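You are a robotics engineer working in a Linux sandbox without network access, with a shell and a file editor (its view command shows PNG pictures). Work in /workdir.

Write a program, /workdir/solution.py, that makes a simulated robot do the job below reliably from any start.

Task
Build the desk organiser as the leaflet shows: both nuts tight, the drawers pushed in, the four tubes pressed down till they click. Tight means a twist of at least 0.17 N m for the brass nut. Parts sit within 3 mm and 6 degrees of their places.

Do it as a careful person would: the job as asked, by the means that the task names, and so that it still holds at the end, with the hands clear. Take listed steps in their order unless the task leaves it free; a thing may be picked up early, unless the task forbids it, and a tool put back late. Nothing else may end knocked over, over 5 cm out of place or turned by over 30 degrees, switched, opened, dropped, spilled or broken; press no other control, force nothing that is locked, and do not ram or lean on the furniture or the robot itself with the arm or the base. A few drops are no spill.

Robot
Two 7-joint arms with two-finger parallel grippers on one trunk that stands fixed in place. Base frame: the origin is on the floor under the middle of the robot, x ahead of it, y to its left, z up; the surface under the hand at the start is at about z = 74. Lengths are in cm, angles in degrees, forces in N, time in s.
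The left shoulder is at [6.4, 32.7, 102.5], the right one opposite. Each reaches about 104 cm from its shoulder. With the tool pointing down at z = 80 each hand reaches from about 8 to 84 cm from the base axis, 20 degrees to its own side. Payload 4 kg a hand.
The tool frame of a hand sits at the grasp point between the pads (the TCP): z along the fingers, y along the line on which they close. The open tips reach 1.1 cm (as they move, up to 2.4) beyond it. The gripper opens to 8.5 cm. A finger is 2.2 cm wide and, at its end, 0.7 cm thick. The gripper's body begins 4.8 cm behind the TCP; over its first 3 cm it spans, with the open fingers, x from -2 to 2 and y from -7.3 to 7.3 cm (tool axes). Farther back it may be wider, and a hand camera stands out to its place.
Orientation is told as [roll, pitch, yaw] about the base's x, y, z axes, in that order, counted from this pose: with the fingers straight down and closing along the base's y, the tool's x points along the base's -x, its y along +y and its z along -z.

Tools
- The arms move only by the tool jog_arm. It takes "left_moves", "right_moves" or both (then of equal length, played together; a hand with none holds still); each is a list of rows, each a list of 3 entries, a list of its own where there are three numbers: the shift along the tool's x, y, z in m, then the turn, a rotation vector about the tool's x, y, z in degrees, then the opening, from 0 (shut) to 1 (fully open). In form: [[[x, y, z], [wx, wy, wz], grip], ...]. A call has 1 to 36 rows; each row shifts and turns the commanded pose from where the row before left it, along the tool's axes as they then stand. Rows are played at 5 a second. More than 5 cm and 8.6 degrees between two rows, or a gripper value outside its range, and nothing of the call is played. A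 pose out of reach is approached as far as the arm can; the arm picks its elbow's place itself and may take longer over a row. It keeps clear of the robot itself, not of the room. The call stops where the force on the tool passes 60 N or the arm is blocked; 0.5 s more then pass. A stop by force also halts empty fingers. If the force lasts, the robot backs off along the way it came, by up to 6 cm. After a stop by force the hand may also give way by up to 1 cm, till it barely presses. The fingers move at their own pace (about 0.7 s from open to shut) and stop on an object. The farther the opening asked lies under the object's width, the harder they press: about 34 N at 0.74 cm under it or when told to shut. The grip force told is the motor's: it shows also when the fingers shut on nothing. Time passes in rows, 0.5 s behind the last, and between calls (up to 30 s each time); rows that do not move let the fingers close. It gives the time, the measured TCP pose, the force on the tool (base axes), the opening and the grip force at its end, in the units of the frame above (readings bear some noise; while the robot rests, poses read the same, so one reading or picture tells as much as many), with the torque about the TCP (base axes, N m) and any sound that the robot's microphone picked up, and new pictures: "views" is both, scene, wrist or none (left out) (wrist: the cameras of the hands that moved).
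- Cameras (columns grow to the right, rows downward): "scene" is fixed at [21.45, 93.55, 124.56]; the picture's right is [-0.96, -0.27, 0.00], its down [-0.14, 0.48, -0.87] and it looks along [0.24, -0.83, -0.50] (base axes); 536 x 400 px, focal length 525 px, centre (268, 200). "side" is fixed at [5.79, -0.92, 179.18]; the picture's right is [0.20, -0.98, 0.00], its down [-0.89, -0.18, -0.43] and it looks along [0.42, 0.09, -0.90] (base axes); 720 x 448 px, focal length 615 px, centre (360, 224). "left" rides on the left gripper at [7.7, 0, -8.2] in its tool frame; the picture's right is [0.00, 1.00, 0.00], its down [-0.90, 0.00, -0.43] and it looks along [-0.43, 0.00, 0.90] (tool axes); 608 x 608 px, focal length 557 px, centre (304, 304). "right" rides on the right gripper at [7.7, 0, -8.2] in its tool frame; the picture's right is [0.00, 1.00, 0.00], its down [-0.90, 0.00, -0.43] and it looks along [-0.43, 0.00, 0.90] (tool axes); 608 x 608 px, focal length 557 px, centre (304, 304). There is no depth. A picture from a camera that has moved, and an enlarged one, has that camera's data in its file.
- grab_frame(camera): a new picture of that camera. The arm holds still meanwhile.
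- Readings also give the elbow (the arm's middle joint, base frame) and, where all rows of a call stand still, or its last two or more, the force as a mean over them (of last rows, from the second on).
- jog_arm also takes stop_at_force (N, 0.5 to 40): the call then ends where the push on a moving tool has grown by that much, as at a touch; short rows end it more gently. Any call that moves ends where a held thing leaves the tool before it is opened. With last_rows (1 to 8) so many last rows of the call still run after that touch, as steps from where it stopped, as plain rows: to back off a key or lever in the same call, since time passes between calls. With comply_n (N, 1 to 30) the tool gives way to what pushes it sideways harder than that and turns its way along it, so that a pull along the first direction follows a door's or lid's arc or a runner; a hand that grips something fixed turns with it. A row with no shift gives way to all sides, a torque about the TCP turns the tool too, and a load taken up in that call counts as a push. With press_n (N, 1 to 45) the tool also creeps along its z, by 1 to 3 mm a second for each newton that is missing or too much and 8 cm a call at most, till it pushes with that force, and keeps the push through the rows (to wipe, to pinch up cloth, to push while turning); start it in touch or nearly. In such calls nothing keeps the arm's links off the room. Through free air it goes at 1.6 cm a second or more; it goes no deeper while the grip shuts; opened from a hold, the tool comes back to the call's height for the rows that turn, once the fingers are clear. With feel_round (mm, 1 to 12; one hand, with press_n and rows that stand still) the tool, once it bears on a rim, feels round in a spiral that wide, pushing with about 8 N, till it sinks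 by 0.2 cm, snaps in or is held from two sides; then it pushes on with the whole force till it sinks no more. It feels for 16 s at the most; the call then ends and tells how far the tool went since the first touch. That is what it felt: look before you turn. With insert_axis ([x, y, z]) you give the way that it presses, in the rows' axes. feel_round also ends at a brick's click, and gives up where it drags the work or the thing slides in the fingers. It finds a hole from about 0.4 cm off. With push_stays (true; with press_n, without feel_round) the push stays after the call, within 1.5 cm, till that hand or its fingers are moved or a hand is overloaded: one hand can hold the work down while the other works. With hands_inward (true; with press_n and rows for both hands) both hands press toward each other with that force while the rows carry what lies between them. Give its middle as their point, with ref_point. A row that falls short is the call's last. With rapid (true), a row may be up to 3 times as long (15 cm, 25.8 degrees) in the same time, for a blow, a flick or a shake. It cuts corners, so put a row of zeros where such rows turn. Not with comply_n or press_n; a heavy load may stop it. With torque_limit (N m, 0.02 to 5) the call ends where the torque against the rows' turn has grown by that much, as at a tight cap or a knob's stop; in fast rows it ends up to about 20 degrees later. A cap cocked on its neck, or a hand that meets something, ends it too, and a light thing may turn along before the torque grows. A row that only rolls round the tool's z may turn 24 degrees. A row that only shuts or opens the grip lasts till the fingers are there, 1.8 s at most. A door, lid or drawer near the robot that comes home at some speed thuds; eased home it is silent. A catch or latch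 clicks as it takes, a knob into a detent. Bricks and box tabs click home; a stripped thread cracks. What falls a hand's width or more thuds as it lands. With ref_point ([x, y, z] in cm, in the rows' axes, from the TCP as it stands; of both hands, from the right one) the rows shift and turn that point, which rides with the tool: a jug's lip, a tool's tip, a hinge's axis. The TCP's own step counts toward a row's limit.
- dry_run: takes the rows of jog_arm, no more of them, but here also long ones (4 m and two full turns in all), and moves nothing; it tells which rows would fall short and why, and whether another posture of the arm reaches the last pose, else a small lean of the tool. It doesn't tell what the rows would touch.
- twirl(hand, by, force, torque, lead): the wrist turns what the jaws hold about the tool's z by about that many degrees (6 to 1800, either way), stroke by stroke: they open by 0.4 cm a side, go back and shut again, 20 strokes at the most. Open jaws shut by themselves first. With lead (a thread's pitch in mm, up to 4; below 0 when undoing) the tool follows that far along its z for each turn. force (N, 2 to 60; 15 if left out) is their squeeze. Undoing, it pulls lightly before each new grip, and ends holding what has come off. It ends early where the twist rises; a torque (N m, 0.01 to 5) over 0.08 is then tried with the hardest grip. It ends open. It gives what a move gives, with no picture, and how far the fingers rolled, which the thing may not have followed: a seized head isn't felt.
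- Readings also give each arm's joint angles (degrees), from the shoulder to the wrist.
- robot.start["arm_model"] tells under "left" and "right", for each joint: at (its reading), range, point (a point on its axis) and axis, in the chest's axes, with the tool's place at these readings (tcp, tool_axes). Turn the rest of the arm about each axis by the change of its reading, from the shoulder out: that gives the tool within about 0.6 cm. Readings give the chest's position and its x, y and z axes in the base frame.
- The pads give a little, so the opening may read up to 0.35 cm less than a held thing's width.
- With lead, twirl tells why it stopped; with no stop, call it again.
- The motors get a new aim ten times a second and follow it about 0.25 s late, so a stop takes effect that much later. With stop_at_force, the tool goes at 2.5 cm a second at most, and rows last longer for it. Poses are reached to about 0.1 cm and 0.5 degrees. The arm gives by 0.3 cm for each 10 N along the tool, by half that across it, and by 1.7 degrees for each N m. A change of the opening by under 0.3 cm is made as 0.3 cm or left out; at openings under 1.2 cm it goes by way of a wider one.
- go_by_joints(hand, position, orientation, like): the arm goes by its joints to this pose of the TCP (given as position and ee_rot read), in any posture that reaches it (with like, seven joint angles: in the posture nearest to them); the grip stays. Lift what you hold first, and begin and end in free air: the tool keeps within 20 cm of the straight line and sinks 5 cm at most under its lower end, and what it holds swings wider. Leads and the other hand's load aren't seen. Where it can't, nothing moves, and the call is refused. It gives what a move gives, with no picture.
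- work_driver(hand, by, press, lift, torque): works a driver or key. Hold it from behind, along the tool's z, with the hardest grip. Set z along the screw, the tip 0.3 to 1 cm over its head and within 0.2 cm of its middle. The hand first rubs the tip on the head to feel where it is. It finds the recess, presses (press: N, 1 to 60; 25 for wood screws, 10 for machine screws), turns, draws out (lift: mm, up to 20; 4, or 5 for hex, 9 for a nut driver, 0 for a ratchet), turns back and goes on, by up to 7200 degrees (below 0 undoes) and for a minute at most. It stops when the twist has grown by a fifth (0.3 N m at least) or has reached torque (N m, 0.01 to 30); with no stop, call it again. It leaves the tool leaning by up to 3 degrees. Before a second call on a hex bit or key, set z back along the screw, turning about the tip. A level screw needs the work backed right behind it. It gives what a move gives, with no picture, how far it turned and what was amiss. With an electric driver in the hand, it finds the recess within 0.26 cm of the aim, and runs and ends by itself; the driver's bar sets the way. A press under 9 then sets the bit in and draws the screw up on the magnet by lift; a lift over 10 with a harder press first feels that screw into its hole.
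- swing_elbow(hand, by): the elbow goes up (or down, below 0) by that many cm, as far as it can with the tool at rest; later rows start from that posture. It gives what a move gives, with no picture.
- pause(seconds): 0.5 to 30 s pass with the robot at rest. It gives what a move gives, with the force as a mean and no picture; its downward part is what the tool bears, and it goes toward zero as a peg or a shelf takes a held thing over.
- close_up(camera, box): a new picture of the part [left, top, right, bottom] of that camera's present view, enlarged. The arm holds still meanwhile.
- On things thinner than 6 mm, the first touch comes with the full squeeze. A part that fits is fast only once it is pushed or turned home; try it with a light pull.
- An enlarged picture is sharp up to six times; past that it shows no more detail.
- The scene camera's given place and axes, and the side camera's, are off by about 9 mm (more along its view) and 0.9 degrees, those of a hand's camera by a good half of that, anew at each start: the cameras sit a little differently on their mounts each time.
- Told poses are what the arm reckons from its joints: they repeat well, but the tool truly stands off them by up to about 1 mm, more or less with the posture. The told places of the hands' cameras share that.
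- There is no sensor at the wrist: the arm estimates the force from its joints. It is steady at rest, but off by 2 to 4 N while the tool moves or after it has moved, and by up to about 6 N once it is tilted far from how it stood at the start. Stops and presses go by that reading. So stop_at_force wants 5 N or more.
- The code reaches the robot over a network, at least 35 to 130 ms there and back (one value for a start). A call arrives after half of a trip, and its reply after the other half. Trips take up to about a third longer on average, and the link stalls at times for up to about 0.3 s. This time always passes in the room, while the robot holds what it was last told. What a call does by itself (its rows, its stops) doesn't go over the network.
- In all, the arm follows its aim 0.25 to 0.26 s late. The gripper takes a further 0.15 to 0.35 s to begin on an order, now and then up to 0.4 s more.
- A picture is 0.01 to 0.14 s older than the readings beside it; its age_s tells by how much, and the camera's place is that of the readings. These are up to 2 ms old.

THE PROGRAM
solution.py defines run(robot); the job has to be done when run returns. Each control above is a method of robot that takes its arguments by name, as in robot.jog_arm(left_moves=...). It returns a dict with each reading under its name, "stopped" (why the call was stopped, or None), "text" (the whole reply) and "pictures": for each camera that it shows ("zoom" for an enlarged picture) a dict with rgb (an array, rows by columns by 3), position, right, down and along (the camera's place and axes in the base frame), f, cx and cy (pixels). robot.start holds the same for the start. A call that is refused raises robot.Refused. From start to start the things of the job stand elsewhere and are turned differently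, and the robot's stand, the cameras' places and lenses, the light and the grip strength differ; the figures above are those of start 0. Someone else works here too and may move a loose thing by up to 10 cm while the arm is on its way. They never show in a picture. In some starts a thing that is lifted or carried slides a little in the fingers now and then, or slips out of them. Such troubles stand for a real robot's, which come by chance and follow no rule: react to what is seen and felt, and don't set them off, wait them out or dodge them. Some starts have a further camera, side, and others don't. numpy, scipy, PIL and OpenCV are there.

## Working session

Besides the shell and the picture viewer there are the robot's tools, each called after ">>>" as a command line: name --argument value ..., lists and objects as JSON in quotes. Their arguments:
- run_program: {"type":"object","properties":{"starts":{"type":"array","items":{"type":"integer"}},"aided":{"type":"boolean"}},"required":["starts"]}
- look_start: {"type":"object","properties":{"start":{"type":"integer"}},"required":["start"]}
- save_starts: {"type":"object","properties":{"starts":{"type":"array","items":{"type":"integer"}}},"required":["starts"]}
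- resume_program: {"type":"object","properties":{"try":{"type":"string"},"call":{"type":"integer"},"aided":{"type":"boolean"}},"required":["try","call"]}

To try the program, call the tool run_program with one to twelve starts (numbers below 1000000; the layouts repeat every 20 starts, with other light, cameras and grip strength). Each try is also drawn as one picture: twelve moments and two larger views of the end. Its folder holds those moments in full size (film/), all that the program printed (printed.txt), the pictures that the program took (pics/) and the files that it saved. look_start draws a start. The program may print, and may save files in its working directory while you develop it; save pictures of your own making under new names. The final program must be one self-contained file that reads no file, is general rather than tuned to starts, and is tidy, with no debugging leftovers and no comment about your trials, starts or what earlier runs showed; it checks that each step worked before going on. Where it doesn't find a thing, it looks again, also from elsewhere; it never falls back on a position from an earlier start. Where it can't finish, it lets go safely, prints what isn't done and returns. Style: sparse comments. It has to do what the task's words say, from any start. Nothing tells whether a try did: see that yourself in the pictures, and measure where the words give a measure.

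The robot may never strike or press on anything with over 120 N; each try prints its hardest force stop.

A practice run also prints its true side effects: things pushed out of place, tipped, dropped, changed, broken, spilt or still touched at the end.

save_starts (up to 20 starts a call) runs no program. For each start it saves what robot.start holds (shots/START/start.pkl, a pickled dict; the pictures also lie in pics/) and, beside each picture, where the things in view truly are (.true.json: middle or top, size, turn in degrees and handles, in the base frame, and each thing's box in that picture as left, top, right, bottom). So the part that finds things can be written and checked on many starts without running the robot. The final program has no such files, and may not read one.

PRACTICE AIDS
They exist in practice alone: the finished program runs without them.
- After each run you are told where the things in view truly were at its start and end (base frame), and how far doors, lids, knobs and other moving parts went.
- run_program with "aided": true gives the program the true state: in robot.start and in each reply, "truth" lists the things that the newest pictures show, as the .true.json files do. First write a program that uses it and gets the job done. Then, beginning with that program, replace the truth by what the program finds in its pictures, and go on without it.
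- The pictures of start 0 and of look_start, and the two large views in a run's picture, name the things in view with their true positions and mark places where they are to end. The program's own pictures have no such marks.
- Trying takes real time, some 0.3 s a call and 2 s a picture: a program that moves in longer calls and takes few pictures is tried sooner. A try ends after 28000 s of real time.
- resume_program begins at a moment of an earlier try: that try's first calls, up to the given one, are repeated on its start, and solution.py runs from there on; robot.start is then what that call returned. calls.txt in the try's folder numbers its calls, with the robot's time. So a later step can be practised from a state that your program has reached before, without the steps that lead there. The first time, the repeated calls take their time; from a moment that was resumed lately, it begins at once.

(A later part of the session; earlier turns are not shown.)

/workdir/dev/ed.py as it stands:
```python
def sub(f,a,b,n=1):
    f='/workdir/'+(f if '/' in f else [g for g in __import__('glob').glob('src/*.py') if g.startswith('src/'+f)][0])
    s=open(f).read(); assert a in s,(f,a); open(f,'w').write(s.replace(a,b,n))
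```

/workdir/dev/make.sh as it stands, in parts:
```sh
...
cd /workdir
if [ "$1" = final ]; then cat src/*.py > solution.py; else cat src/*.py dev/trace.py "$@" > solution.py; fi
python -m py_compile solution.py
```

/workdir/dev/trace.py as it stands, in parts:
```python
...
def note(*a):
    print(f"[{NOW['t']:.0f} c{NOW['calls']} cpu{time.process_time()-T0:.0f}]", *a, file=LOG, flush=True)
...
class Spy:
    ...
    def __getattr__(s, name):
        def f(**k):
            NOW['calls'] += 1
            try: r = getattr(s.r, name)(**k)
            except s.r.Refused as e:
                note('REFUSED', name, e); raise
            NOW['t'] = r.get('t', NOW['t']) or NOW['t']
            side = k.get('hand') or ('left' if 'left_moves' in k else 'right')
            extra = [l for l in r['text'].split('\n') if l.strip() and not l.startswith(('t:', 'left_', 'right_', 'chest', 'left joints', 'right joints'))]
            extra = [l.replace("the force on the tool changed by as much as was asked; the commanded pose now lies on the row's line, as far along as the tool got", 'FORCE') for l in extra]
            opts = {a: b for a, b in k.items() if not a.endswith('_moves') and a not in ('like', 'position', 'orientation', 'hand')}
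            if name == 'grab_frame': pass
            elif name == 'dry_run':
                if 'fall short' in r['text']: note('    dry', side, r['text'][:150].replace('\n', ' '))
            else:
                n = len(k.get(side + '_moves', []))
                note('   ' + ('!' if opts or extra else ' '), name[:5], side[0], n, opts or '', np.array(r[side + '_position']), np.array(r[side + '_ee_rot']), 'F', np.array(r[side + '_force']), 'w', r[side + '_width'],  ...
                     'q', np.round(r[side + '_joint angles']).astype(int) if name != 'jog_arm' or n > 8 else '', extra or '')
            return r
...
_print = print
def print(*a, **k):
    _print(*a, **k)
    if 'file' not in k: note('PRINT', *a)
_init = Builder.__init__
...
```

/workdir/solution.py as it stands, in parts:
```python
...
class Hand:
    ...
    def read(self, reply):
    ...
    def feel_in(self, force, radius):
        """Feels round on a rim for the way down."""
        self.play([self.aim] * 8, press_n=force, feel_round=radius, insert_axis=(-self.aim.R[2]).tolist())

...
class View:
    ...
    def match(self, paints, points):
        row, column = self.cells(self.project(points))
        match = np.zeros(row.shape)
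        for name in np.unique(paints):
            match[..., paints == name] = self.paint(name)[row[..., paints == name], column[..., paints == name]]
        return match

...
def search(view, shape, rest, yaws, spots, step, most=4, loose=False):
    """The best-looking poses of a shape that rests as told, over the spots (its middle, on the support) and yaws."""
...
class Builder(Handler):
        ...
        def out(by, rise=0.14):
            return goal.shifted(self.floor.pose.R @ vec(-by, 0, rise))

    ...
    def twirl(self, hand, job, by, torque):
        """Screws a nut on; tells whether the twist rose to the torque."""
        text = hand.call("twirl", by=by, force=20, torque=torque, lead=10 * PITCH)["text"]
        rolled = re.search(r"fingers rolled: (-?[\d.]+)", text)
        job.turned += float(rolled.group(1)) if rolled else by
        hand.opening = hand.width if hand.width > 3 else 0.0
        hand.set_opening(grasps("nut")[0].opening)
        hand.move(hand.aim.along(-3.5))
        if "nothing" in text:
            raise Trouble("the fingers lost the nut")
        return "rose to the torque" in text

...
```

>>> run_program --starts '[101,102,103,104]'

```text
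start 101: the program ran to its end; ended at 1320 s after 584 calls; force stops 1, the hardest at 86 N; side effects: og drawer0 on the floor; og pink is still touched; picture: runs/015_start101/film.png
truly, at the start (base frame, cm): organiser floor middle [59.6, -0.5, 77.6], turned -92.0 degrees; handled deck middle [45.0, 1.0, 77.9], turned -90.0 degrees; side wall middle [61.2, 37.8, 77.4], turned -89.0 degrees; side wall middle [61.3, 33.3, 77.4], turned -89.0 degrees; side wall middle [61.4, 28.8, 77.4], turned -89.0 degrees; little drawer middle [46.0, -23.0, 77.2], turned -112.0 degrees; little drawer middle [54.2, -37.5, 77.2], turned -71.0 degrees; forked cheek middle [49.7, 37.6, 77.1], turned -89.0 degrees; forked cheek middle [49.8, 33.1, 77.1], turned -89.0 degrees; tape reel middle [49.0, 24.1, 76.9], turned -89.0 degrees; note divider middle [61.6, 22.3, 78.6], turned -89.0 degrees; brass nut middle [43.6, 40.1, 76.0], turned 16.0 degrees; brass nut middle [45.7, 29.5, 76.0], turned 168.0 degrees; pencil tube middle [65.2, -31.2, 79.4], turned 92.0 degrees; pencil tube middle [64.8, -20.0, 79.4], turned 92.0 degrees; pencil tube middle [65.0, -25.6, 77.9], turned 92.0 degrees
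truly, at the end (base frame, cm): organiser floor middle [45.1, 5.8, 78.4], turned -54.0 degrees; handled deck middle [45.7, 6.0, 84.2], turned -54.0 degrees; side wall middle [39.8, 14.3, 78.5], turned -54.0 degrees; side wall middle [45.7, 6.2, 78.1], turned -54.0 degrees; side wall middle [51.6, -1.8, 77.7], turned -54.0 degrees; little drawer middle [-33.2, 23.6, 1.9], turned -123.0 degrees; little drawer middle [54.0, -11.7, 75.9], turned -52.0 degrees; forked cheek middle [49.7, 37.6, 77.1], turned -89.0 degrees; forked cheek middle [49.8, 33.1, 77.1], turned -89.0 degrees; tape reel middle [49.1, 24.1, 76.9], turned -89.0 degrees; note divider middle [61.6, 22.4, 78.6], turned -89.0 degrees; brass nut middle [54.4, -2.3, 81.4], turned 93.0 degrees; brass nut middle [40.3, 16.9, 82.3], turned 50.0 degrees; pencil tube middle [49.9, 35.9, 110.3], turned 135.0 degrees; pencil tube middle [46.1, 9.9, 85.4], turned 158.0 degrees; pencil tube middle [39.0, 10.6, 84.0], turned 128.0 degrees
pink tube: the right hand was stopped on its way
pink tube: the organiser is not where it was
pink tube: the organiser is not to be seen
pink tube: the organiser is not where it was
pink tube: the organiser is not to be seen
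pink tube: the organiser is not where it was
pink tube: the organiser is not to be seen
pink tube: given up
clearing the hands: the left hand was stopped on its way
clearing the hands: the pink is not made out in the fingers
clearing the hands: the pink is not made out in the fingers
clearing the hands: the left hand does not reach [36. -4. 81.]
clearing the hands: the left hand does not reach [36. -5. 79.]
clearing the hands: the left hand does not reach [36. -5. 79.]
clearing the hands: the left hand does not reach [36. -5. 79.]
clearing the hands: given up
Not done: pink tube, inner cheek, outer cheek, divider, reel

start 102: the program ran to its end; ended at 1291 s after 560 calls; force stops 0; side effects: og green is still touched; picture: runs/015_start102/film.png
truly, at the start (base frame, cm): organiser floor middle [65.7, 1.0, 77.6], turned -90.0 degrees; handled deck middle [50.0, 1.0, 77.9], turned -90.0 degrees; side wall middle [66.3, 37.2, 77.4], turned -87.0 degrees; side wall middle [66.6, 32.7, 77.4], turned -87.0 degrees; side wall middle [66.8, 28.2, 77.4], turned -87.0 degrees; little drawer middle [55.2, -22.9, 77.2], turned -86.0 degrees; little drawer middle [52.4, -38.3, 77.2], turned 106.0 degrees; forked cheek middle [54.9, 36.7, 77.1], turned -87.0 degrees; forked cheek middle [55.1, 32.2, 77.1], turned -87.0 degrees; tape reel middle [54.5, 23.1, 76.9], turned -87.0 degrees; note divider middle [67.1, 21.7, 78.6], turned -87.0 degrees; brass nut middle [48.8, 37.0, 76.0], turned 84.0 degrees; brass nut middle [47.7, 29.3, 76.0], turned 93.0 degrees; pencil tube middle [70.4, -30.8, 79.4], turned 94.0 degrees; pencil tube middle [69.7, -19.6, 79.4], turned 94.0 degrees; pencil tube middle [70.1, -25.2, 77.9], turned 94.0 degrees
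truly, at the end (base frame, cm): organiser floor middle [51.1, -3.0, 77.6], turned -93.0 degrees; handled deck middle [52.0, -3.1, 83.4], turned -93.0 degrees; side wall middle [52.5, 6.9, 77.4], turned -93.0 degrees; side wall middle [52.0, -3.1, 77.4], turned -93.0 degrees; side wall middle [51.5, -13.0, 77.4], turned -93.0 degrees; little drawer middle [51.1, 2.0, 77.2], turned -93.0 degrees; little drawer middle [50.6, -8.1, 77.2], turned -93.0 degrees; forked cheek middle [54.9, 36.7, 77.1], turned -87.0 degrees; forked cheek middle [55.1, 32.2, 77.1], turned -87.0 degrees; tape reel middle [54.5, 23.1, 76.9], turned -87.0 degrees; note divider middle [67.1, 21.7, 78.6], turned -87.0 degrees; brass nut middle [53.3, -15.0, 81.1], turned 125.0 degrees; brass nut middle [54.6, 8.7, 81.1], turned -85.0 degrees; pencil tube middle [70.4, -30.8, 79.4], turned 94.0 degrees; pencil tube middle [69.7, -19.6, 79.4], turned 94.0 degrees; pencil tube middle [70.1, -25.2, 77.9], turned 94.0 degrees
right wall: the fingers met something on their way to the wall
deck: the organiser is not where it was
right nut: the organiser is not where it was
right nut: the organiser is not where it was
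green tube: the right hand was stopped on its way
green tube: the organiser is not where it was
green tube: the organiser is not to be seen
green tube: the organiser is not where it was
green tube: the organiser is not to be seen
green tube: the organiser is not where it was
green tube: the organiser is not to be seen
green tube: given up
clearing the hands: the left hand was stopped on its way
clearing the hands: the left hand was stopped on its way
clearing the hands: the left hand does not reach [51. -1. 82.]
clearing the hands: the left hand does not reach [51. -1. 82.]
clearing the hands: the left hand does not reach [51. -1. 82.]
clearing the hands: the left hand does not reach [51. -1. 82.]
clearing the hands: the left hand does not reach [51. -1. 82.]
clearing the hands: given up
Not done: green tube, yellow tube, blue tube, pink tube, inner cheek, outer cheek, divider, reel

start 103: the program ran to its end; ended at 236 s after 135 calls; force stops 9, the hardest at 82 N; side effects: og deck is still touched; og wall2 is still touched; picture: runs/015_start103/film.png
truly, at the start (base frame, cm): organiser floor middle [60.6, 1.0, 77.6], turned -90.0 degrees; handled deck middle [45.0, 1.0, 77.9], turned -90.0 degrees; side wall middle [61.9, 36.8, 77.4], turned -97.0 degrees; side wall middle [61.3, 32.4, 77.4], turned -97.0 degrees; side wall middle [60.8, 27.9, 77.4], turned -97.0 degrees; little drawer middle [42.2, -23.7, 77.2], turned -116.0 degrees; little drawer middle [54.3, -37.3, 77.2], turned -37.0 degrees; forked cheek middle [50.5, 38.2, 77.1], turned -97.0 degrees; forked cheek middle [49.9, 33.8, 77.1], turned -97.0 degrees; tape reel middle [47.8, 24.9, 76.9], turned -97.0 degrees; note divider middle [60.0, 21.4, 78.6], turned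 -97.0 degrees; brass nut middle [44.7, 34.6, 76.0], turned -154.0 degrees; brass nut middle [43.0, 29.9, 76.0], turned -109.0 degrees; pencil tube middle [75.9, -29.6, 75.5], turned 96.0 degrees; pencil tube middle [62.3, -19.4, 79.4], turned 97.0 degrees; pencil tube middle [63.0, -24.9, 77.9], turned 97.0 degrees
truly, at the end (base frame, cm): organiser floor middle [60.2, 0.6, 77.6], turned -88.0 degrees; handled deck middle [44.4, 0.8, 78.0], turned -90.0 degrees; side wall middle [61.9, 36.8, 77.4], turned -97.0 degrees; side wall middle [61.3, 32.4, 77.4], turned -97.0 degrees; side wall middle [46.0, 0.9, 84.1], turned -89.0 degrees; little drawer middle [42.2, -23.7, 77.2], turned -116.0 degrees; little drawer middle [54.3, -37.3, 77.2], turned -37.0 degrees; forked cheek middle [50.5, 38.2, 77.1], turned -97.0 degrees; forked cheek middle [49.9, 33.8, 77.1], turned -97.0 degrees; tape reel middle [47.8, 24.9, 76.9], turned -97.0 degrees; note divider middle [60.0, 21.4, 78.6], turned -97.0 degrees; brass nut middle [44.7, 34.6, 76.0], turned -154.0 degrees; brass nut middle [43.0, 29.9, 76.0], turned -109.0 degrees; pencil tube middle [75.9, -29.6, 75.5], turned 96.0 degrees; pencil tube middle [62.3, -19.4, 79.4], turned 97.0 degrees; pencil tube middle [63.0, -24.9, 77.9], turned 97.0 degrees
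right wall: the wall is not where it was
right wall: the left hand was stopped on its way
right wall: the left hand was stopped on its way
right wall: the left hand was stopped on its way
right wall: the left hand was stopped on its way
right wall: the left hand was stopped on its way
right wall: the left hand was stopped on its way
right wall: given up
clearing the hands: the left hand was stopped on its way
clearing the hands: the left hand was stopped on its way
clearing the hands: the left hand was stopped on its way
clearing the hands: the left hand was stopped on its way
clearing the hands: the left hand was stopped on its way
clearing the hands: the left hand was stopped on its way
clearing the hands: the left hand was stopped on its way
clearing the hands: given up
Not done: right wall, middle wall, left wall, deck, left nut, right nut, left drawer, right drawer, green tube, yellow tube, blue tube, pink tube, inner cheek, outer cheek, divider, reel

start 104: the program ran to its end; ended at 472 s after 190 calls; force stops 0; side effects: none; picture: runs/015_start104/film.png
truly, at the start (base frame, cm): organiser floor middle [55.3, 12.4, 77.6], turned -94.0 degrees; handled deck middle [40.0, 11.0, 77.9], turned -90.0 degrees; side wall middle [57.8, 48.3, 77.4], turned -89.0 degrees; side wall middle [57.9, 43.8, 77.4], turned -89.0 degrees; side wall middle [58.0, 39.3, 77.4], turned -89.0 degrees; little drawer middle [44.3, -11.4, 77.2], turned -90.0 degrees; little drawer middle [46.1, -30.1, 77.1], turned 26.0 degrees; forked cheek middle [46.3, 48.1, 77.1], turned -89.0 degrees; forked cheek middle [46.4, 43.6, 77.1], turned -89.0 degrees; tape reel middle [45.6, 34.5, 76.9], turned -89.0 degrees; note divider middle [58.1, 32.8, 78.6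], turned -89.0 degrees; brass nut middle [40.2, 48.1, 76.0], turned 108.0 degrees; brass nut middle [39.0, 40.9, 76.0], turned 91.0 degrees; pencil tube middle [59.0, -20.3, 79.4], turned 90.0 degrees; pencil tube middle [59.0, -9.1, 79.4], turned 90.0 degrees; pencil tube middle [59.0, -14.7, 77.9], turned 90.0 degrees
truly, at the end (base frame, cm): organiser floor middle [55.3, 12.5, 77.6], turned -94.0 degrees; handled deck middle [56.1, 12.5, 83.4], turned -94.0 degrees; side wall middle [56.8, 22.4, 77.4], turned -94.0 degrees; side wall middle [56.1, 12.4, 77.4], turned -94.0 degrees; side wall middle [55.5, 2.5, 77.4], turned -94.0 degrees; little drawer middle [44.3, -11.4, 77.2], turned -90.0 degrees; little drawer middle [46.1, -30.1, 77.1], turned 26.0 degrees; forked cheek middle [46.3, 48.0, 77.1], turned -89.0 degrees; forked cheek middle [46.4, 43.5, 77.1], turned -89.0 degrees; tape reel middle [45.6, 34.5, 76.9], turned -89.0 degrees; note divider middle [58.1, 32.8, 78.6], turned -89.0 degrees; brass nut middle [40.2, 48.1, 76.0], turned 108.0 degrees; brass nut middle [58.9, 24.2, 81.2], turned 110.0 degrees; pencil tube middle [59.0, -20.3, 79.4], turned 90.0 degrees; pencil tube middle [59.0, -9.1, 79.4], turned 90.0 degrees; pencil tube middle [59.0, -14.7, 77.9], turned 90.0 degrees
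right nut: no way to hold the nut was found
right nut: no way to hold the nut was found
right nut: no way to hold the nut was found
right nut: no way to hold the nut was found
right nut: no way to hold the nut was found
right nut: no way to hold the nut was found
right nut: no way to hold the nut was found
right nut: given up
Not done: right nut, left drawer, right drawer, green tube, yellow tube, blue tube, pink tube, inner cheek, outer cheek, divider, reel
```

```bash
cd /workdir; for r in 015 016 017 018; do python dev/sm.py $r; done
```

```text
# 015_start101 J 
[102s c53] right wall: pick(l y1 t15 c1.00) place(l y-2 t15 c0.60) off[-0.02 0. 0.01] [0.06 -0.11 0.1] 
[159s c76] middle wall: pick(l y1 t0 c0.00) place(l y-2 t0 c0.01) off[0.02 -0.01 0.] [-0.15 -0.05 0.07] 
[184s c96] left wall: pick(l y1 t15 c0.27) place(l y-2 t15 c0.50) off[-0.01 0.02 0.01] [0.17 -0.1 0.11] 
[208s c116] deck: pick(l y0 t0 c0.00) place(l y-2 t0 c0.01) off[-0. -0. 0.01] [0.02 0.05 0.01] 
[231s c135] left nut: pick(l y15 t0 c0.02) J place(l y13 t0 c0.01) <43 SLID nut s0.97 c0.93 n128> FEEL['the left tool went since the first touch: [-0.4, 0.25, -0.37]', 'sto tw0.06:360.0 <45 base organiser s0.73 c0.81 n243> <46 base organiser s0.71 c0.92 n289> off[-0.16 0. 0.52] [-0.27 -0.35 -0.] off[-0.04 0. 0.46] [-0.17 0.32 0.] tw0.06:720.0 off[-0.03 -0.01 0.31] [-0.25 0.18 0.] tw0.06:696.0 
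[433s c176] right nut: pick(l y-0 t0 c0.00) setdown(l y-0 t0 c0.00) <54 SLID nut s0.94 c0.95 n132> pick(r y0 t1 c0.01) J J place(r y-1 t0 c0.00) tw0.06:360.0 off[-0. 0.01 0.38] [0.14 0.52 -0.] off[-0.01 -0. 0.39] [-0.03 0.67 -0.] tw0.06:720.0 off[-0.01 0. 0.25] [0.05 0.62 0.] tw0.06:696.0 off[-0.01 -0.01 0.11] [-0.23 0.27 0.] tw0.06:348.0 T J off[-0.03 -0.01 0.12] [0.02 0.3 -0.] tw0.25:474.0 T <69 base organiser s0.84 c0.50 n74> off[-0.03 -0. 0.02] [0.3 0.37 -0.] tw0.25:2.0 T off[-0.01 -0.01 0.04] [0.04 0.31 -0.] tw0.25:17.0 T 
[872s c274] left drawer: pick(r y-21 t0 c0.03) J J place(r y-1 t0 c0.09) off[-4.59 0.03 0.04] [-0.1 0.06 0.19] <86 fit drawer s0.64 c0.83 n92> off[0.08 0.04 0.] [-0. -0. 0.09] 
[943s c317] right drawer: pick(r y19 t0 c0.03) J place(r y-1 t0 c0.00) off[-4.61 -0.09 -0.02] [-0.14 0.27 -0.52] <100 fit drawer s0.67 c0.83 n92> off[0.07 -0.03 0.] [-0. -0. -0.02] 
[1008s c353] green tube: pick(r y-45 t0 c0.13) place(r y-46 t0 c0.16) ['heard: snap'] off[0.01 -0.04 -0.02] [-0.4 -0.03 0.] 
[1035s c374] yellow tube: pick(r y-45 t0 c0.13) place(r y-46 t0 c0.23) <110 base organiser s0.95 c0.50 n290> off[0. -0.01 0.01] [-0.2 -0.01 -0.] 
[1058s c393] blue tube: pick(r y15 t0 c0.02) place(r y44 t0 c0.63) ['heard: snap'] off[0.08 0.08 -0.07] [0.23 -0.36 -0.] 
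[1085s c414] pink tube: pick(r y15 t15 c0.28) place(r y59 t15 c0.55) <122 base organiser s0.89 c0.69 n84> ['heard: snap'] 
   !!c434 pink tube: the right hand was stopped on its way | pick(l y44 t1 c0.13) place(l y44 t0 c0.13) <125 SLID pink s0.92 c0.81 n135> <126 base organiser s0.32 c0.65 n154> <127 base organiser s0.32 c0.66 n136> 
   !!c452 pink tube: the organiser is not where it was | <128 base organiser s0.14 c0.11 n596> <129 base organiser s0.13 c0.07 n595> <130 base organiser s0.14 c0.10 n507> <131 base organiser s0.15 c0.11 n354> <132 base organiser s0.14 c0.07 n569> <133 base organiser s0.07 c0.04 n774> <134 base organiser s0.16 c0.12 n625> <135 base organiser s0.13 c0.13 n665> <136 base organiser s0.08 c0.03 n435> <137 base organiser s0.08 c0.09 n765> 
   !!c467 pink tube: the organiser is not to be seen | place(l y44 t0 c0.13) J <138 SLID pink s0.93 c0.89 n136> <139 base organiser s0.30 c0.82 n186> <140 base organiser s0.32 c0.82 n180> 
   !!c476 pink tube: the organiser is not where it was | SOUND'heard: thud' <141 base organiser s0.17 c0.44 n370> <142 base organiser s0.13 c0.10 n578> <143 base organiser s0.17 c0.41 n376> <144 base organiser s0.12 c0.19 n477> <145 base organiser s0.13 c0.33 n405> <146 base organiser s0.14 c0.35 n472> <147 base organiser s0.14 c0.36 n503> <148 base organiser s0.10 c0.27 n525> <149 base organiser s0.15 c0.39 n303> <150 base organiser s0.18 c0.33 n356> <151 base organiser s0.18 c0.34 n357> <152 base organiser s0.10 c0.25 n396> 
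   !!c492 pink tube: the organiser is not to be seen | place(l y44 t0 c0.13) <153 SLID pink s0.97 c0.87 n129> <154 base organiser s0.21 c0.69 n223> <155 base organiser s0.23 c0.68 n237> 
   !!c499 pink tube: the organiser is not where it was | <156 base organiser s0.16 c0.44 n334> <157 base organiser s0.13 c0.09 n578> <158 base organiser s0.16 c0.35 n529> <159 base organiser s0.10 c0.28 n373> <160 base organiser s0.17 c0.31 n367> <161 base organiser s0.10 c0.25 n689> <162 base organiser s0.15 c0.28 n328> <163 base organiser s0.10 c0.16 n391> 
   !!c515 pink tube: the organiser is not to be seen | 
   !!c515 pink tube: given up | setdown(l y44 t16 c0.00) ['heard: pop', 'stops so far: 1, the hardest at 86 N', 'stopped in row 15 (left hand): the force on the tool passed its limit at 86 N (the r 
   !!c519 clearing the hands: the left hand was stopped on its way | SOUND'heard: thud' ['stops so far: 1, the hardest at 86 N'] setdown(l y47 t33 c0.00) ['stops so far: 1, the hardest at 86 N'] 
   !!c524 clearing the hands: the pink is not made out in the fingers | ['stops so far: 1, the hardest at 86 N'] ['stops so far: 1, the hardest at 86 N'] ['stops so far: 1, the hardest at 86 N'] setdown(l y47 t49 c0.00) ['stops so far: 1, the hardest at 86 N'] 
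   !!c530 clearing the hands: the pink is not made out in the fingers | ['stops so far: 1, the hardest at 86 N'] ['stops so far: 1, the hardest at 86 N'] ['stops so far: 1, the hardest at 86 N'] setdown(l y51 t66 c0.00) ['stops so far: 1, the hardest at 86 N'] 1289s REFUSED go_by_joints it found no way there; nothing moved ['stops so far: 1, the hardest at 86 N'] 1291s REFUSED go_by_joints it found no way there; nothing moved ['stops so far: 1, the hardest at 86 N'] 1292s REFUSED go_by_joints it found no way there; nothing moved ['stops so far: 1, the hardest at 86 N'] J ['stops so far: 1, the hardest at 86 N'] 1297s REFUSED go_by_joints it found no way there; nothing moved ['stops so far: 1, the hardest at 86 N'] 1298s REFUSED go_by_joints it found no way there; nothing moved 
   !!c548 clearing the hands: the left hand does not reach [36. -4. 81.] | ['stops so far: 1, the hardest at 86 N'] ['stops so far: 1, the hardest at 86 N'] setdown(l y62 t82 c0.00) ['stops so far: 1, the hardest at 86 N'] 1302s REFUSED go_by_joints it found no way there; nothing moved ['stops so far: 1, the hardest at 86 N'] 1303s REFUSED go_by_joints it found no way there; nothing moved ['stops so far: 1, the hardest at 86 N'] 1304s REFUSED go_by_joints it found no way there; nothing moved ['stops so far: 1, the hardest at 86 N'] 1305s REFUSED go_by_joints it found no way there; nothing moved 
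   !!c560 clearing the hands: the left hand does not reach [36. -5. 79.] | ['stops so far: 1, the hardest at 86 N'] ['stops so far: 1, the hardest at 86 N'] setdown(l y62 t82 c0.00) ['stops so far: 1, the hardest at 86 N'] 1309s REFUSED go_by_joints it found no way there; nothing moved ['stops so far: 1, the hardest at 86 N'] 1310s REFUSED go_by_joints it found no way there; nothing moved ['stops so far: 1, the hardest at 86 N'] 1311s REFUSED go_by_joints it found no way there; nothing moved ['stops so far: 1, the hardest at 86 N'] 1312s REFUSED go_by_joints it found no way there; nothing moved 
   !!c572 clearing the hands: the left hand does not reach [36. -5. 79.] | ['stops so far: 1, the hardest at 86 N'] ['stops so far: 1, the hardest at 86 N'] setdown(l y62 t82 c0.00) ['stops so far: 1, the hardest at 86 N'] 1316s REFUSED go_by_joints it found no way there; nothing moved ['stops so far: 1, the hardest at 86 N'] 1317s REFUSED go_by_joints it found no way there; nothing moved ['stops so far: 1, the hardest at 86 N'] 1318s REFUSED go_by_joints it found no way there; nothing moved ['stops so far: 1, the hardest at 86 N'] 1320s REFUSED go_by_joints it found no way there; nothing moved 
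   !!c584 clearing the hands: the left hand does not reach [36. -5. 79.] | 
   !!c584 clearing the hands: given up | 
   !!c584 Not done: pink tube, inner cheek, outer cheek, divider, reel | 1320s END
# 015_start102 J <3 find reel s0.96 c0.68 n257> 
[115s c53] right wall: pick(l y3 t15 c1.17) <18 refit wall s0.63 c0.96 n427> 
   !!c64 right wall: the fingers met something on their way to the wall | pick(l y3 t15 c1.64) place(l y0 t15 c0.59) <21 SLID wall s0.94 c0.93 n151> <24 base organiser s0.99 c0.50 n160> FEEL['the left tool went since the first touch: [-0.14, 0.11, -0.72]', 'st off[-0.02 0.01 0.03] [0.03 -0.14 0.03] 
[186s c90] middle wall: pick(l y3 t0 c0.00) place(l y-0 t0 c0.20) off[-0.02 0. 0.03] [0.04 -0. 0.16] 
[212s c112] left wall: pick(l y3 t15 c0.27) place(l y-0 t15 c0.50) off[-0.04 0. 0.05] [-0. -0.08 -0.] 
[235s c132] deck: pick(l y0 t15 c0.27) place(l y-0 t15 c0.27) FEEL['the left tool went since the first touch: [0.12, 0.35, -0.02]'] <43 base organiser s0.49 c0.83 n163> <44 base organiser s0.37 c0.93 n681> 
   !!c154 deck: the organiser is not where it was | <48 base organiser s0.65 c0.92 n399> 
[285s c161] left nut: pick(l y0 t0 c0.00) J place(l y-1 t0 c0.00) tw0.06:360.0 off[0.15 -0.01 0.54] [-0.07 -0.56 -0.] off[0.03 -0.01 0.44] [-0.38 0.35 -0.] tw0.06:720.0 off[0.02 -0.01 0.3] [-0.62 0.32 -0.] tw0.06:696.0 
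[476s c202] right nut: pick(l y0 t0 c0.00) setdown(l y-0 t0 c0.00) <62 SLID nut s0.98 c0.93 n132> pick(r y-0 t1 c0.01) J place(r y-1 t0 c0.04) <66 base organiser s0.95 c0.50 n20> 
   !!c235 right nut: the organiser is not where it was | 539s REFUSED go_by_joints it found no way there; nothing moved <69 base organiser s0.50 c0.68 n166> <70 base organiser s0.68 c0.72 n319> place(r y-1 t0 c0.04) tw0.06:360.0 off[-0.07 0.01 0.38] [0.08 0.25 -0.] <76 base organiser s0.97 c0.50 n46> off[-0.06 0.02 0.38] [0.2 0.35 0.] tw0.06:720.0 off[-0.07 0.02 0.21] [0.39 0.4 0.] tw0.06:696.0 off[-0.08 0.03 0.08] [0.72 0.61 -0.] tw0.06:323.0 T off[-0.01 -0.01 0.16] [-0.28 0.56 -0.] tw0.25:495.0 T <84 base organiser s0.89 c0.50 n28> 
   !!c302 right nut: the organiser is not where it was | <87 base organiser s0.41 c0.84 n175> <88 base organiser s0.72 c0.93 n290> off[-0.08 -0.01 -0.02] [0.18 0.44 0.] tw0.06:0.0 T off[0.07 -0.02 0.01] [-0.35 0.01 0.] tw0.25:1.0 T <94 base organiser s0.93 c0.50 n42> off[-0.08 -0.01 0.01] [0.21 0.4 0.] tw0.25:22.0 T off[0.02 -0.02 0.07] [-0.01 0.46 -0.] tw0.25:1.0 T 
[990s c358] left drawer: pick(r y4 t15 c0.26) place(r y-1 t15 c0.29) off[-4.65 0.02 0.06] [-0.14 0.15 -0.1] off[0.05 0.04 0.] [-0. 0. -0.34] 
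[1041s c396] right drawer: pick(r y-164 t0 c0.88) J place(r y-1 t0 c0.00) off[-4.64 -0.01 0.01] [-0.05 0.26 -0.38] off[-0. -0.06 0.] [0. 0. -0.48] 
[1110s c436] green tube: pick(r y-75 t15 c0.59) place(r y-46 t15 c0.93) <128 SLID green s0.94 c0.85 n109> ['heard: snap'] 
   !!c460 green tube: the right hand was stopped on its way | pick(l y-46 t1 c0.14) place(l y-46 t0 c0.14) <134 SLID green s0.95 c0.88 n109> <135 base organiser s0.35 c0.94 n381> <136 base organiser s0.34 c0.87 n279> 
   !!c478 green tube: the organiser is not where it was | <137 base organiser s0.31 c0.24 n737> <138 base organiser s0.24 c0.19 n897> <139 base organiser s0.24 c0.20 n900> <140 base organiser s0.25 c0.17 n585> <141 base organiser s0.23 c0.22 n679> <142 base organiser s0.24 c0.24 n630> <143 base organiser s0.29 c0.18 n824> <144 base organiser s0.22 c0.19 n867> <145 base organiser s0.23 c0.23 n676> <146 base organiser s0.24 c0.19 n662> <147 base organiser s0.23 c0.17 n672> <148 base organiser s0.22 c0.14 n591> 
   !!c493 green tube: the organiser is not to be seen | place(l y-46 t0 c0.14) <149 SLID green s0.96 c0.86 n113> <150 base organiser s0.34 c0.95 n382> <151 base organiser s0.37 c0.96 n420> 
   !!c500 green tube: the organiser is not where it was | <152 base organiser s0.30 c0.20 n851> <153 base organiser s0.33 c0.25 n793> <154 base organiser s0.28 c0.17 n918> <155 base organiser s0.24 c0.21 n846> <156 base organiser s0.23 c0.22 n675> <157 base organiser s0.30 c0.18 n784> <158 base organiser s0.26 c0.20 n742> <159 base organiser s0.23 c0.19 n755> J <160 base organiser s0.27 c0.21 n722> <161 base organiser s0.27 c0.19 n693> <162 base organiser s0.23 c0.19 n759> <163 base organiser s0.25 c0.13 n559> 
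   !!c516 green tube: the organiser is not to be seen | place(l y-46 t0 c0.14) <164 SLID green s0.94 c0.88 n120> <165 base organiser s0.43 c0.90 n445> <166 base organiser s0.46 c0.91 n435> 
   !!c523 green tube: the organiser is not where it was | <167 base organiser s0.28 c0.20 n845> <168 base organiser s0.29 c0.21 n755> <169 base organiser s0.23 c0.18 n894> <170 base organiser s0.22 c0.20 n888> <171 base organiser s0.23 c0.23 n677> <172 base organiser s0.28 c0.16 n832> <173 base organiser s0.31 c0.20 n645> <174 base organiser s0.21 c0.19 n855> <175 base organiser s0.29 c0.19 n829> <176 base organiser s0.28 c0.15 n652> <177 base organiser s0.27 c0.21 n683> <178 base organiser s0.25 c0.20 n737> 
   !!c539 green tube: the organiser is not to be seen | 
   !!c539 green tube: given up | setdown(l y-46 t17 c0.00) 
   !!c543 clearing the hands: the left hand was stopped on its way | ['heard: pop'] 
   !!c546 clearing the hands: the left hand was stopped on its way | setdown(l y-47 t32 c0.00) 
   !!c549 clearing the hands: the left hand does not reach [51. -1. 82.] | setdown(l y-46 t33 c0.00) 
   !!c552 clearing the hands: the left hand does not reach [51. -1. 82.] | setdown(l y-46 t34 c0.00) 
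   !!c555 clearing the hands: the left hand does not reach [51. -1. 82.] | setdown(l y-46 t34 c0.00) 
   !!c558 clearing the hands: the left hand does not reach [51. -1. 82.] | setdown(l y-46 t34 c0.00) 
   !!c560 clearing the hands: the left hand does not reach [51. -1. 82.] | 
   !!c560 clearing the hands: given up | 
   !!c560 Not done: green tube, yellow tube, blue tube, pink tube, inner cheek, outer cheek, divider, reel | 1291s END
# 015_start103 <2 find divider s0.72 c0.83 n445> <3 find reel s0.91 c0.67 n293> <4 find wall s0.69 c0.89 n551> <5 find wall s0.71 c0.86 n456> <6 find wall s0.67 c0.91 n551> <8 find cheek s0.65 c0.95 n365> <9 find drawer s0.69 c0.98 n298> <10 find drawer s0.68 c0.91 n367> <11 find blue s0.64 c0.91 n356> <12 find pink s0.66 c0.88 n333> <13 find green s0.68 c0.78 n277> <14 find yellow s0.68 c0.88 n305> <15 find nut s0.70 c0.86 n275> <16 find nut s0.71 c0.83 n267> 
[96s c51] right wall: pick(l y-7 t15 c0.80) <17 refit wall s0.54 c0.36 n220> 
   !!c66 right wall: the wall is not where it was | pick(l y-7 t14 c0.23) place(l y-0 t15 c0.60) ['stops so far: 1, the hardest at 60 N', 'stopped in row 16 (left hand): the force on the tool passed its limit at 60 N (the readings are fr 
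   !!c82 right wall: the left hand was stopped on its way | ['stops so far: 1, the hardest at 60 N'] ['stops so far: 1, the hardest at 60 N'] ['stops so far: 1, the hardest at 60 N'] place(l y-0 t15 c0.60) ['stops so far: 2, the hardest at 61 N', 'stopped in row 7 (left hand): the force on the tool passed its limit at 61 N (the readings are fro 
   !!c87 right wall: the left hand was stopped on its way | ['stops so far: 2, the hardest at 61 N'] ['stops so far: 2, the hardest at 61 N'] ['stops so far: 2, the hardest at 61 N'] place(l y-0 t15 c0.60) ['stops so far: 2, the hardest at 61 N'] 
   !!c92 right wall: the left hand was stopped on its way | ['stops so far: 2, the hardest at 61 N'] ['stops so far: 2, the hardest at 61 N'] ['stops so far: 2, the hardest at 61 N'] 
   !!c95 right wall: the left hand was stopped on its way | ['stops so far: 2, the hardest at 61 N'] ['stops so far: 2, the hardest at 61 N'] ['stops so far: 2, the hardest at 61 N'] place(l y-0 t15 c0.60) ['stops so far: 2, the hardest at 61 N'] 
   !!c100 right wall: the left hand was stopped on its way | ['stops so far: 2, the hardest at 61 N'] ['stops so far: 2, the hardest at 61 N'] ['stops so far: 2, the hardest at 61 N'] 
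   !!c103 right wall: the left hand was stopped on its way | 
   !!c103 right wall: given up | setdown(l y0 t16 c0.00) ['stops so far: 3, the hardest at 69 N', 'stopped in row 11 (left hand): the force on the tool passed its limit at 69 N (the readings are fr 
   !!c105 clearing the hands: the left hand was stopped on its way | ['stops so far: 3, the hardest at 69 N'] ['stops so far: 3, the hardest at 69 N'] ['stops so far: 3, the hardest at 69 N'] setdown(l y1 t17 c0.00) ['stops so far: 4, the hardest at 82 N', 'stopped in row 5 (left hand): the force on the tool passed its limit at 82 N (the readings are fro 
   !!c110 clearing the hands: the left hand was stopped on its way | ['stops so far: 4, the hardest at 82 N'] ['stops so far: 4, the hardest at 82 N'] ['stops so far: 4, the hardest at 82 N'] setdown(l y1 t18 c0.00) ['stops so far: 5, the hardest at 82 N', 'stopped in row 5 (left hand): the force on the tool passed its limit at 60 N (the readings are fro 
   !!c115 clearing the hands: the left hand was stopped on its way | ['stops so far: 5, the hardest at 82 N'] ['stops so far: 5, the hardest at 82 N'] ['stops so far: 5, the hardest at 82 N'] setdown(l y1 t18 c0.00) ['stops so far: 6, the hardest at 82 N', 'stopped in row 5 (left hand): the force on the tool passed its limit at 80 N (the readings are fro 
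   !!c120 clearing the hands: the left hand was stopped on its way | ['stops so far: 6, the hardest at 82 N'] ['stops so far: 6, the hardest at 82 N'] ['stops so far: 6, the hardest at 82 N'] setdown(l y1 t19 c0.00) ['stops so far: 7, the hardest at 82 N', 'stopped in row 5 (left hand): the force on the tool passed its limit at 60 N (the readings are fro 
   !!c125 clearing the hands: the left hand was stopped on its way | ['stops so far: 7, the hardest at 82 N'] ['stops so far: 7, the hardest at 82 N'] ['stops so far: 7, the hardest at 82 N'] setdown(l y1 t19 c0.00) ['stops so far: 8, the hardest at 82 N', 'stopped in row 5 (left hand): the force on the tool passed its limit at 76 N (the readings are fro 
   !!c130 clearing the hands: the left hand was stopped on its way | ['stops so far: 8, the hardest at 82 N'] ['stops so far: 8, the hardest at 82 N'] ['stops so far: 8, the hardest at 82 N'] setdown(l y2 t20 c0.00) ['stops so far: 9, the hardest at 82 N', 'stopped in row 5 (left hand): the force on the tool passed its limit at 60 N (the readings are fro 
   !!c135 clearing the hands: the left hand was stopped on its way | 
   !!c135 clearing the hands: given up | 
   !!c135 Not done: right wall, middle wall, left wall, deck, left nut, right nut, left drawer, right drawer, green tube, yellow tube, blue tube, pink tube, inner cheek, outer cheek, divider, reel | 236s END
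# 015_start104 J J J <3 find reel s0.98 c0.69 n257> <16 find nut s0.90 c0.67 n329> 
[132s c56] right wall: pick(l y1 t15 c1.09) <18 refit wall s0.68 c0.81 n416> place(l y-4 t15 c0.50) off[0.03 0. -0.04] [0.04 0.24 0.03] 
[196s c80] middle wall: pick(l y1 t0 c0.00) place(l y-4 t0 c0.00) off[0.03 0.01 -0.01] [0.06 0.02 -0.01] 
[218s c99] left wall: pick(l y1 t15 c0.26) place(l y-4 t15 c0.50) off[-0.04 -0. 0.02] [-0.05 0.14 -0.05] 
[238s c117] deck: pick(l y0 t0 c0.00) place(l y-3 t0 c0.00) <39 base organiser s0.98 c0.50 n673> off[0. -0. -0.01] [0.04 0.14 0.01] 
[263s c138] left nut: pick(l y-0 t0 c0.10) J place(l y-3 t0 c0.00) <43 SLID nut s0.97 c0.85 n131> tw0.06:360.0 off[0.11 -0.01 0.5] [0.14 -0.22 -0.] off[0.03 -0.01 0.44] [-0.05 0.15 0.] tw0.06:720.0 off[0.01 -0.02 0.3] [-0.23 0.45 -0.] tw0.06:696.0 
[451s c174] right nut: 
   !!c174 right nut: no way to hold the nut was found | 
   !!c177 right nut: no way to hold the nut was found | 
   !!c180 right nut: no way to hold the nut was found | 
   !!c182 right nut: no way to hold the nut was found | 
   !!c184 right nut: no way to hold the nut was found | 
   !!c186 right nut: no way to hold the nut was found | 
   !!c188 right nut: no way to hold the nut was found | 
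   !!c188 right nut: given up | 
   !!c190 Not done: right nut, left drawer, right drawer, green tube, yellow tube, blue tube, pink tube, inner cheek, outer cheek, divider, reel | 472s END
```

```bash
cd /workdir && cat > tmp/e1.py <<'EOF'
exec(open('dev/ed.py').read())
sub('dev/trace.py',"""    _print(*a, **k)
    if 'file' not in k: note('PRINT', *a)""","""    if 'file' in k or str(a[0]).startswith(('Not done', 'The org')): _print(*[str(x)[:50] if 'file' not in k else x for x in a], **k)
    if 'file' not in k: note('PRINT', *a)""")
sub('dev/trace.py',"not l.startswith(('t:',","not l.startswith(('stops so far', 't:',")
EOF
python tmp/e1.py
cat > dev/sm.py <<'EOF'
# sm.py RUN [-v] [-n MAXERR]: very brief log; without -v only the jobs with something unusual
import sys,glob,re
V='-v' in sys.argv; N=int(sys.argv[sys.argv.index('-n')+1]) if '-n' in sys.argv else 4
for d in sorted(glob.glob(f'/workdir/runs/{sys.argv[1]}*')):
    jobs=[['survey:',False,[]]]; last=''; errs=0
    for l in open(d+'/log.txt'):
        j=jobs[-1]; out=j[2]
        m=re.match(r'\[(\d+) c(\d+) cpu(\d+)\] *(.*)',l)
        if not m:
            if re.match(r'\S*(Error|Trouble|Lost|Dropped)',l) or (l.startswith('  File') and ', in f' not in l): out.append(l.strip().replace('File "solution.py", ','')[:150]); j[1]=True
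            continue
        t,c,cpu,x=m.groups(); x=re.sub(r' +',' ',x).replace('[ ','[').replace(' ]',']')
        if x.startswith('END'): last+=f' END {t}s cpu{cpu}'
        elif x.startswith(('PRINT Not done','PRINT The org')): last=x[6:50]
        elif errs>=N: continue
        elif x.startswith('==='): jobs.append([f'[c{c}] {x[8:]}:',False,[]])
        elif x.startswith(('PICK','PLACE','SETDOWN')): m=re.match(r'(\w+) .*?(left|right) .*yaw (\S+) tilt (\d+).*cost (\S+)',x); out.append(f'{m[1].lower()}({m[2][0]} y{m[3]} t{m[4]} c{m[5]})' if m else x[:30])
        elif x.startswith('PASS'): out.append('PASS')
        elif x.startswith('PRINT'): out.append(f'!!c{c} {x[6:].split(": ",1)[-1]} |'); j[1]=True; errs+=1
        elif x.startswith('FIT'):
            m=re.match(r'FIT (\d+) (\w+) (\w+) .* q(\S+) s(\S+) c(\S+) n(\d+)',x)
            if m[2]=='SLID' or float(m[5])<0.7 or (float(m[6])<0.6 and m[2]!='base'):
                if not (out and out[-1].startswith('<') and len(out)>1 and out[-2].startswith('<')): out.append(f'<{m[1]} {m[2]} {m[3][:5]} s{m[5]} c{m[6]} n{m[7]}>')
                j[1]=True
        elif x.startswith('off'):
            v=[float(a) for a in re.findall(r'-?\d+\.\d*',x)]
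            if V or (abs(v[1])>0.12 or max(map(abs,v[3:]))>1.5 or ('drawer' not in x and abs(v[0])>0.16) or ('nut' not in x and abs(v[2])>0.15)): out.append('off'+x[x.index('['):]); j[1]=True
        elif 'twirl' in x[:10]: m=re.search(r"'torque': ([\d.]+).*rolled: (\S+)'",x); out.append(f"tw{m[2][:-2]}"+('T' if 'rose' in x else '')+(x[x.index('stopped'):][:80] if 'stopped' in x and 'rose to the torque' not in x else ''))
        elif 'go_by' in x[:10]: out.append('J')
        elif 'feel_round' in x: out.append('FEEL'+''.join(re.findall(r'touch: (\[.*?\])',x))); j[1]=True
        elif 'heard' in x: h=re.findall(r"heard: ([^']*)",x)[0]; out.append(h.upper()); j[1]|=h!='snap'
        elif "['" in x and 'FORCE' not in x: out.append(x[x.index("['"):][:100]); j[1]=True
        elif x.startswith('REFUSED'): out.append('REF')
    print('#',d.split('/')[-1],last)
    for n,u,o in jobs:
        if u or V: print('  ',n,' '.join(o))
EOF
cat > dev/lg.sh <<'EOF'
#!/bin/bash
# lg.sh RUN FROMCALL TOCALL: log between calls (ALL=1: plain moves too)
f=$(ls -d /workdir/runs/$1* | tail -1)/log.txt
awk -v a="$2" -v b="$3" '{c=substr($2,2)+0} /^\[/{p=(c>=a&&c<=b)} p' $f | sed -E 's/^\[[0-9]+ (c[0-9]+) cpu[0-9]+\]/\1/; s/ +/ /g; s/\[ /[/g; s/ \]/]/g; s/ q $//; s/ q +$//; s/stop_at_force/saf/; s/jog_a //' | if [ -z "$ALL" ]; then grep -vE '^c[0-9]+ ([lr] [0-9]+ |look )'; else cat; fi | cut -c1-${W:-250}
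EOF
ALL=1 dev/lg.sh 015_start101 426 436; ALL=1 dev/lg.sh 015_start102 455 462
```

```text
c426 look 80 right [62.83 7.13 90.96] y-120.9 t164.9
c426 FIT 121 held pink [80] [63. 7.51 82.36] y-120.9 t0.3 q0.83 s0.87 c0.88 n144 d[-0.02 -0.05 -0.01 -0.17 -0.1 0.08]
c426 in tool [-0.05 0.03 1.45] [-0.24 0.26 0.06] [0.87, 0.87, 0.87, 0.76, 0.65, 0.57]
c426 FIT 122 base organiser [80] [60.24 -0.21 73.98] y-0.8 t0.1 q0.66 s0.89 c0.69 n84 d[0. -0.01 -0.03 0.01 -0.07 -0.06]
c426 goal [62.82 7.08 88.97]
c427 r 1 [62.85 7.1 90.95] [-0.6 -15. 59.2] F [-1.7 -0.2 -2.7] w 2.99 22.8
c428 r 3 [62.73 7.09 90.05] [-0.2 -15.3 59.2] F [-0.9 -0.1 -1.] w 2.99 24.1
c429 r 3 [62.81 7.03 90.26] [-0.2 -15.4 59.1] F [-2.1 0.8 -1.8] w 2.99 22.8
c430 r 3 [62.9 7.13 90.17] [-0.3 -15.2 59.5] F [-0.9 -0.8 -0.5] w 2.99 22.7
c431 ! r 8 {'saf': 14} [62.84 7.11 89.06] [-0.3 -15.1 59.5] F [-3.1 -2.5 5.9] w 2.99 23.3
c432 ! r 9 {'saf': 30} [62.88 7.21 88.91] [-0.4 -16. 59.5] F [-9.3 -5.9 18.9] w 2.99 22.6 q [11 62 -58 58 -131 -65 2] ['heard: snap']
c433 r 1 [62.84 7.11 88.92] [-0.4 -16.1 59.4] F [-3.1 -2. -0.9] w 4.0 0.1
c434 r 2 [61.96 5.6 93.6] [-0.4 -15.3 59.3] F [-3.6 -0.2 0.6] w 4.0 0.2
c434 PRINT pink tube: the right hand was stopped on its way
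c435 ! pause l 0 {'seconds': 0.5} [29.99 45.93 105.98] [-0.2 -0.2 -65.6] F [-0.1 0.1 -0.3] w 8.51 0.1 q [-96 40 -116 107 -145 -93 41] 
c436 ! pause r 0 {'seconds': 0.5} [61.96 5.64 93.58] [-0.4 -15.2 59.4] F [-3.4 -0.3 1.2] w 4.0 0.0 q [10 58 -60 58 -133 -70 2] 
c455 r 3 [63.9 4.79 87.06] [0.5 -14.3 -45.9] F [1.2 -2. 2.] w 2.84 39.9
c456 r 3 [63.79 4.89 87.05] [0.4 -14.8 -46.4] F [2. -1.5 1.1] w 2.84 40.0
c457 ! r 8 {'saf': 14} [63.86 4.9 85.96] [0.5 -14.9 -46.4] F [-1.6 -2.3 7.] w 2.84 39.6
c458 ! r 9 {'saf': 30} [63.9 4.88 85.86] [0.4 -15. -46.5] F [-5.5 -6. 22.7] w 2.84 39.6 q [26 70 -56 38 66 90 76] ['heard: snap']
c459 r 1 [63.9 4.87 85.85] [0.4 -14.9 -46.5] F [-0.9 -1.8 1.3] w 3.96 0.1
c460 r 2 [62.61 6.08 90.58] [0.4 -14.9 -46.4] F [2.3 -2. 0.8] w 3.96 0.0
c460 PRINT green tube: the right hand was stopped on its way
c461 ! pause l 0 {'seconds': 0.5} [55.31 24.24 101.23] [0.1 -30.1 -65.9] F [0.1 -1. 1.] w 8.52 0.0 q [-51 55 -94 94 -137 -63 25] 
c462 ! pause r 0 {'seconds': 0.5} [62.64 6.07 90.54] [0.4 -14.9 -46.5] F [2.2 -1.6 1.8] w 3.96 0.1 q [29 67 -55 34 64 94 78] 
```

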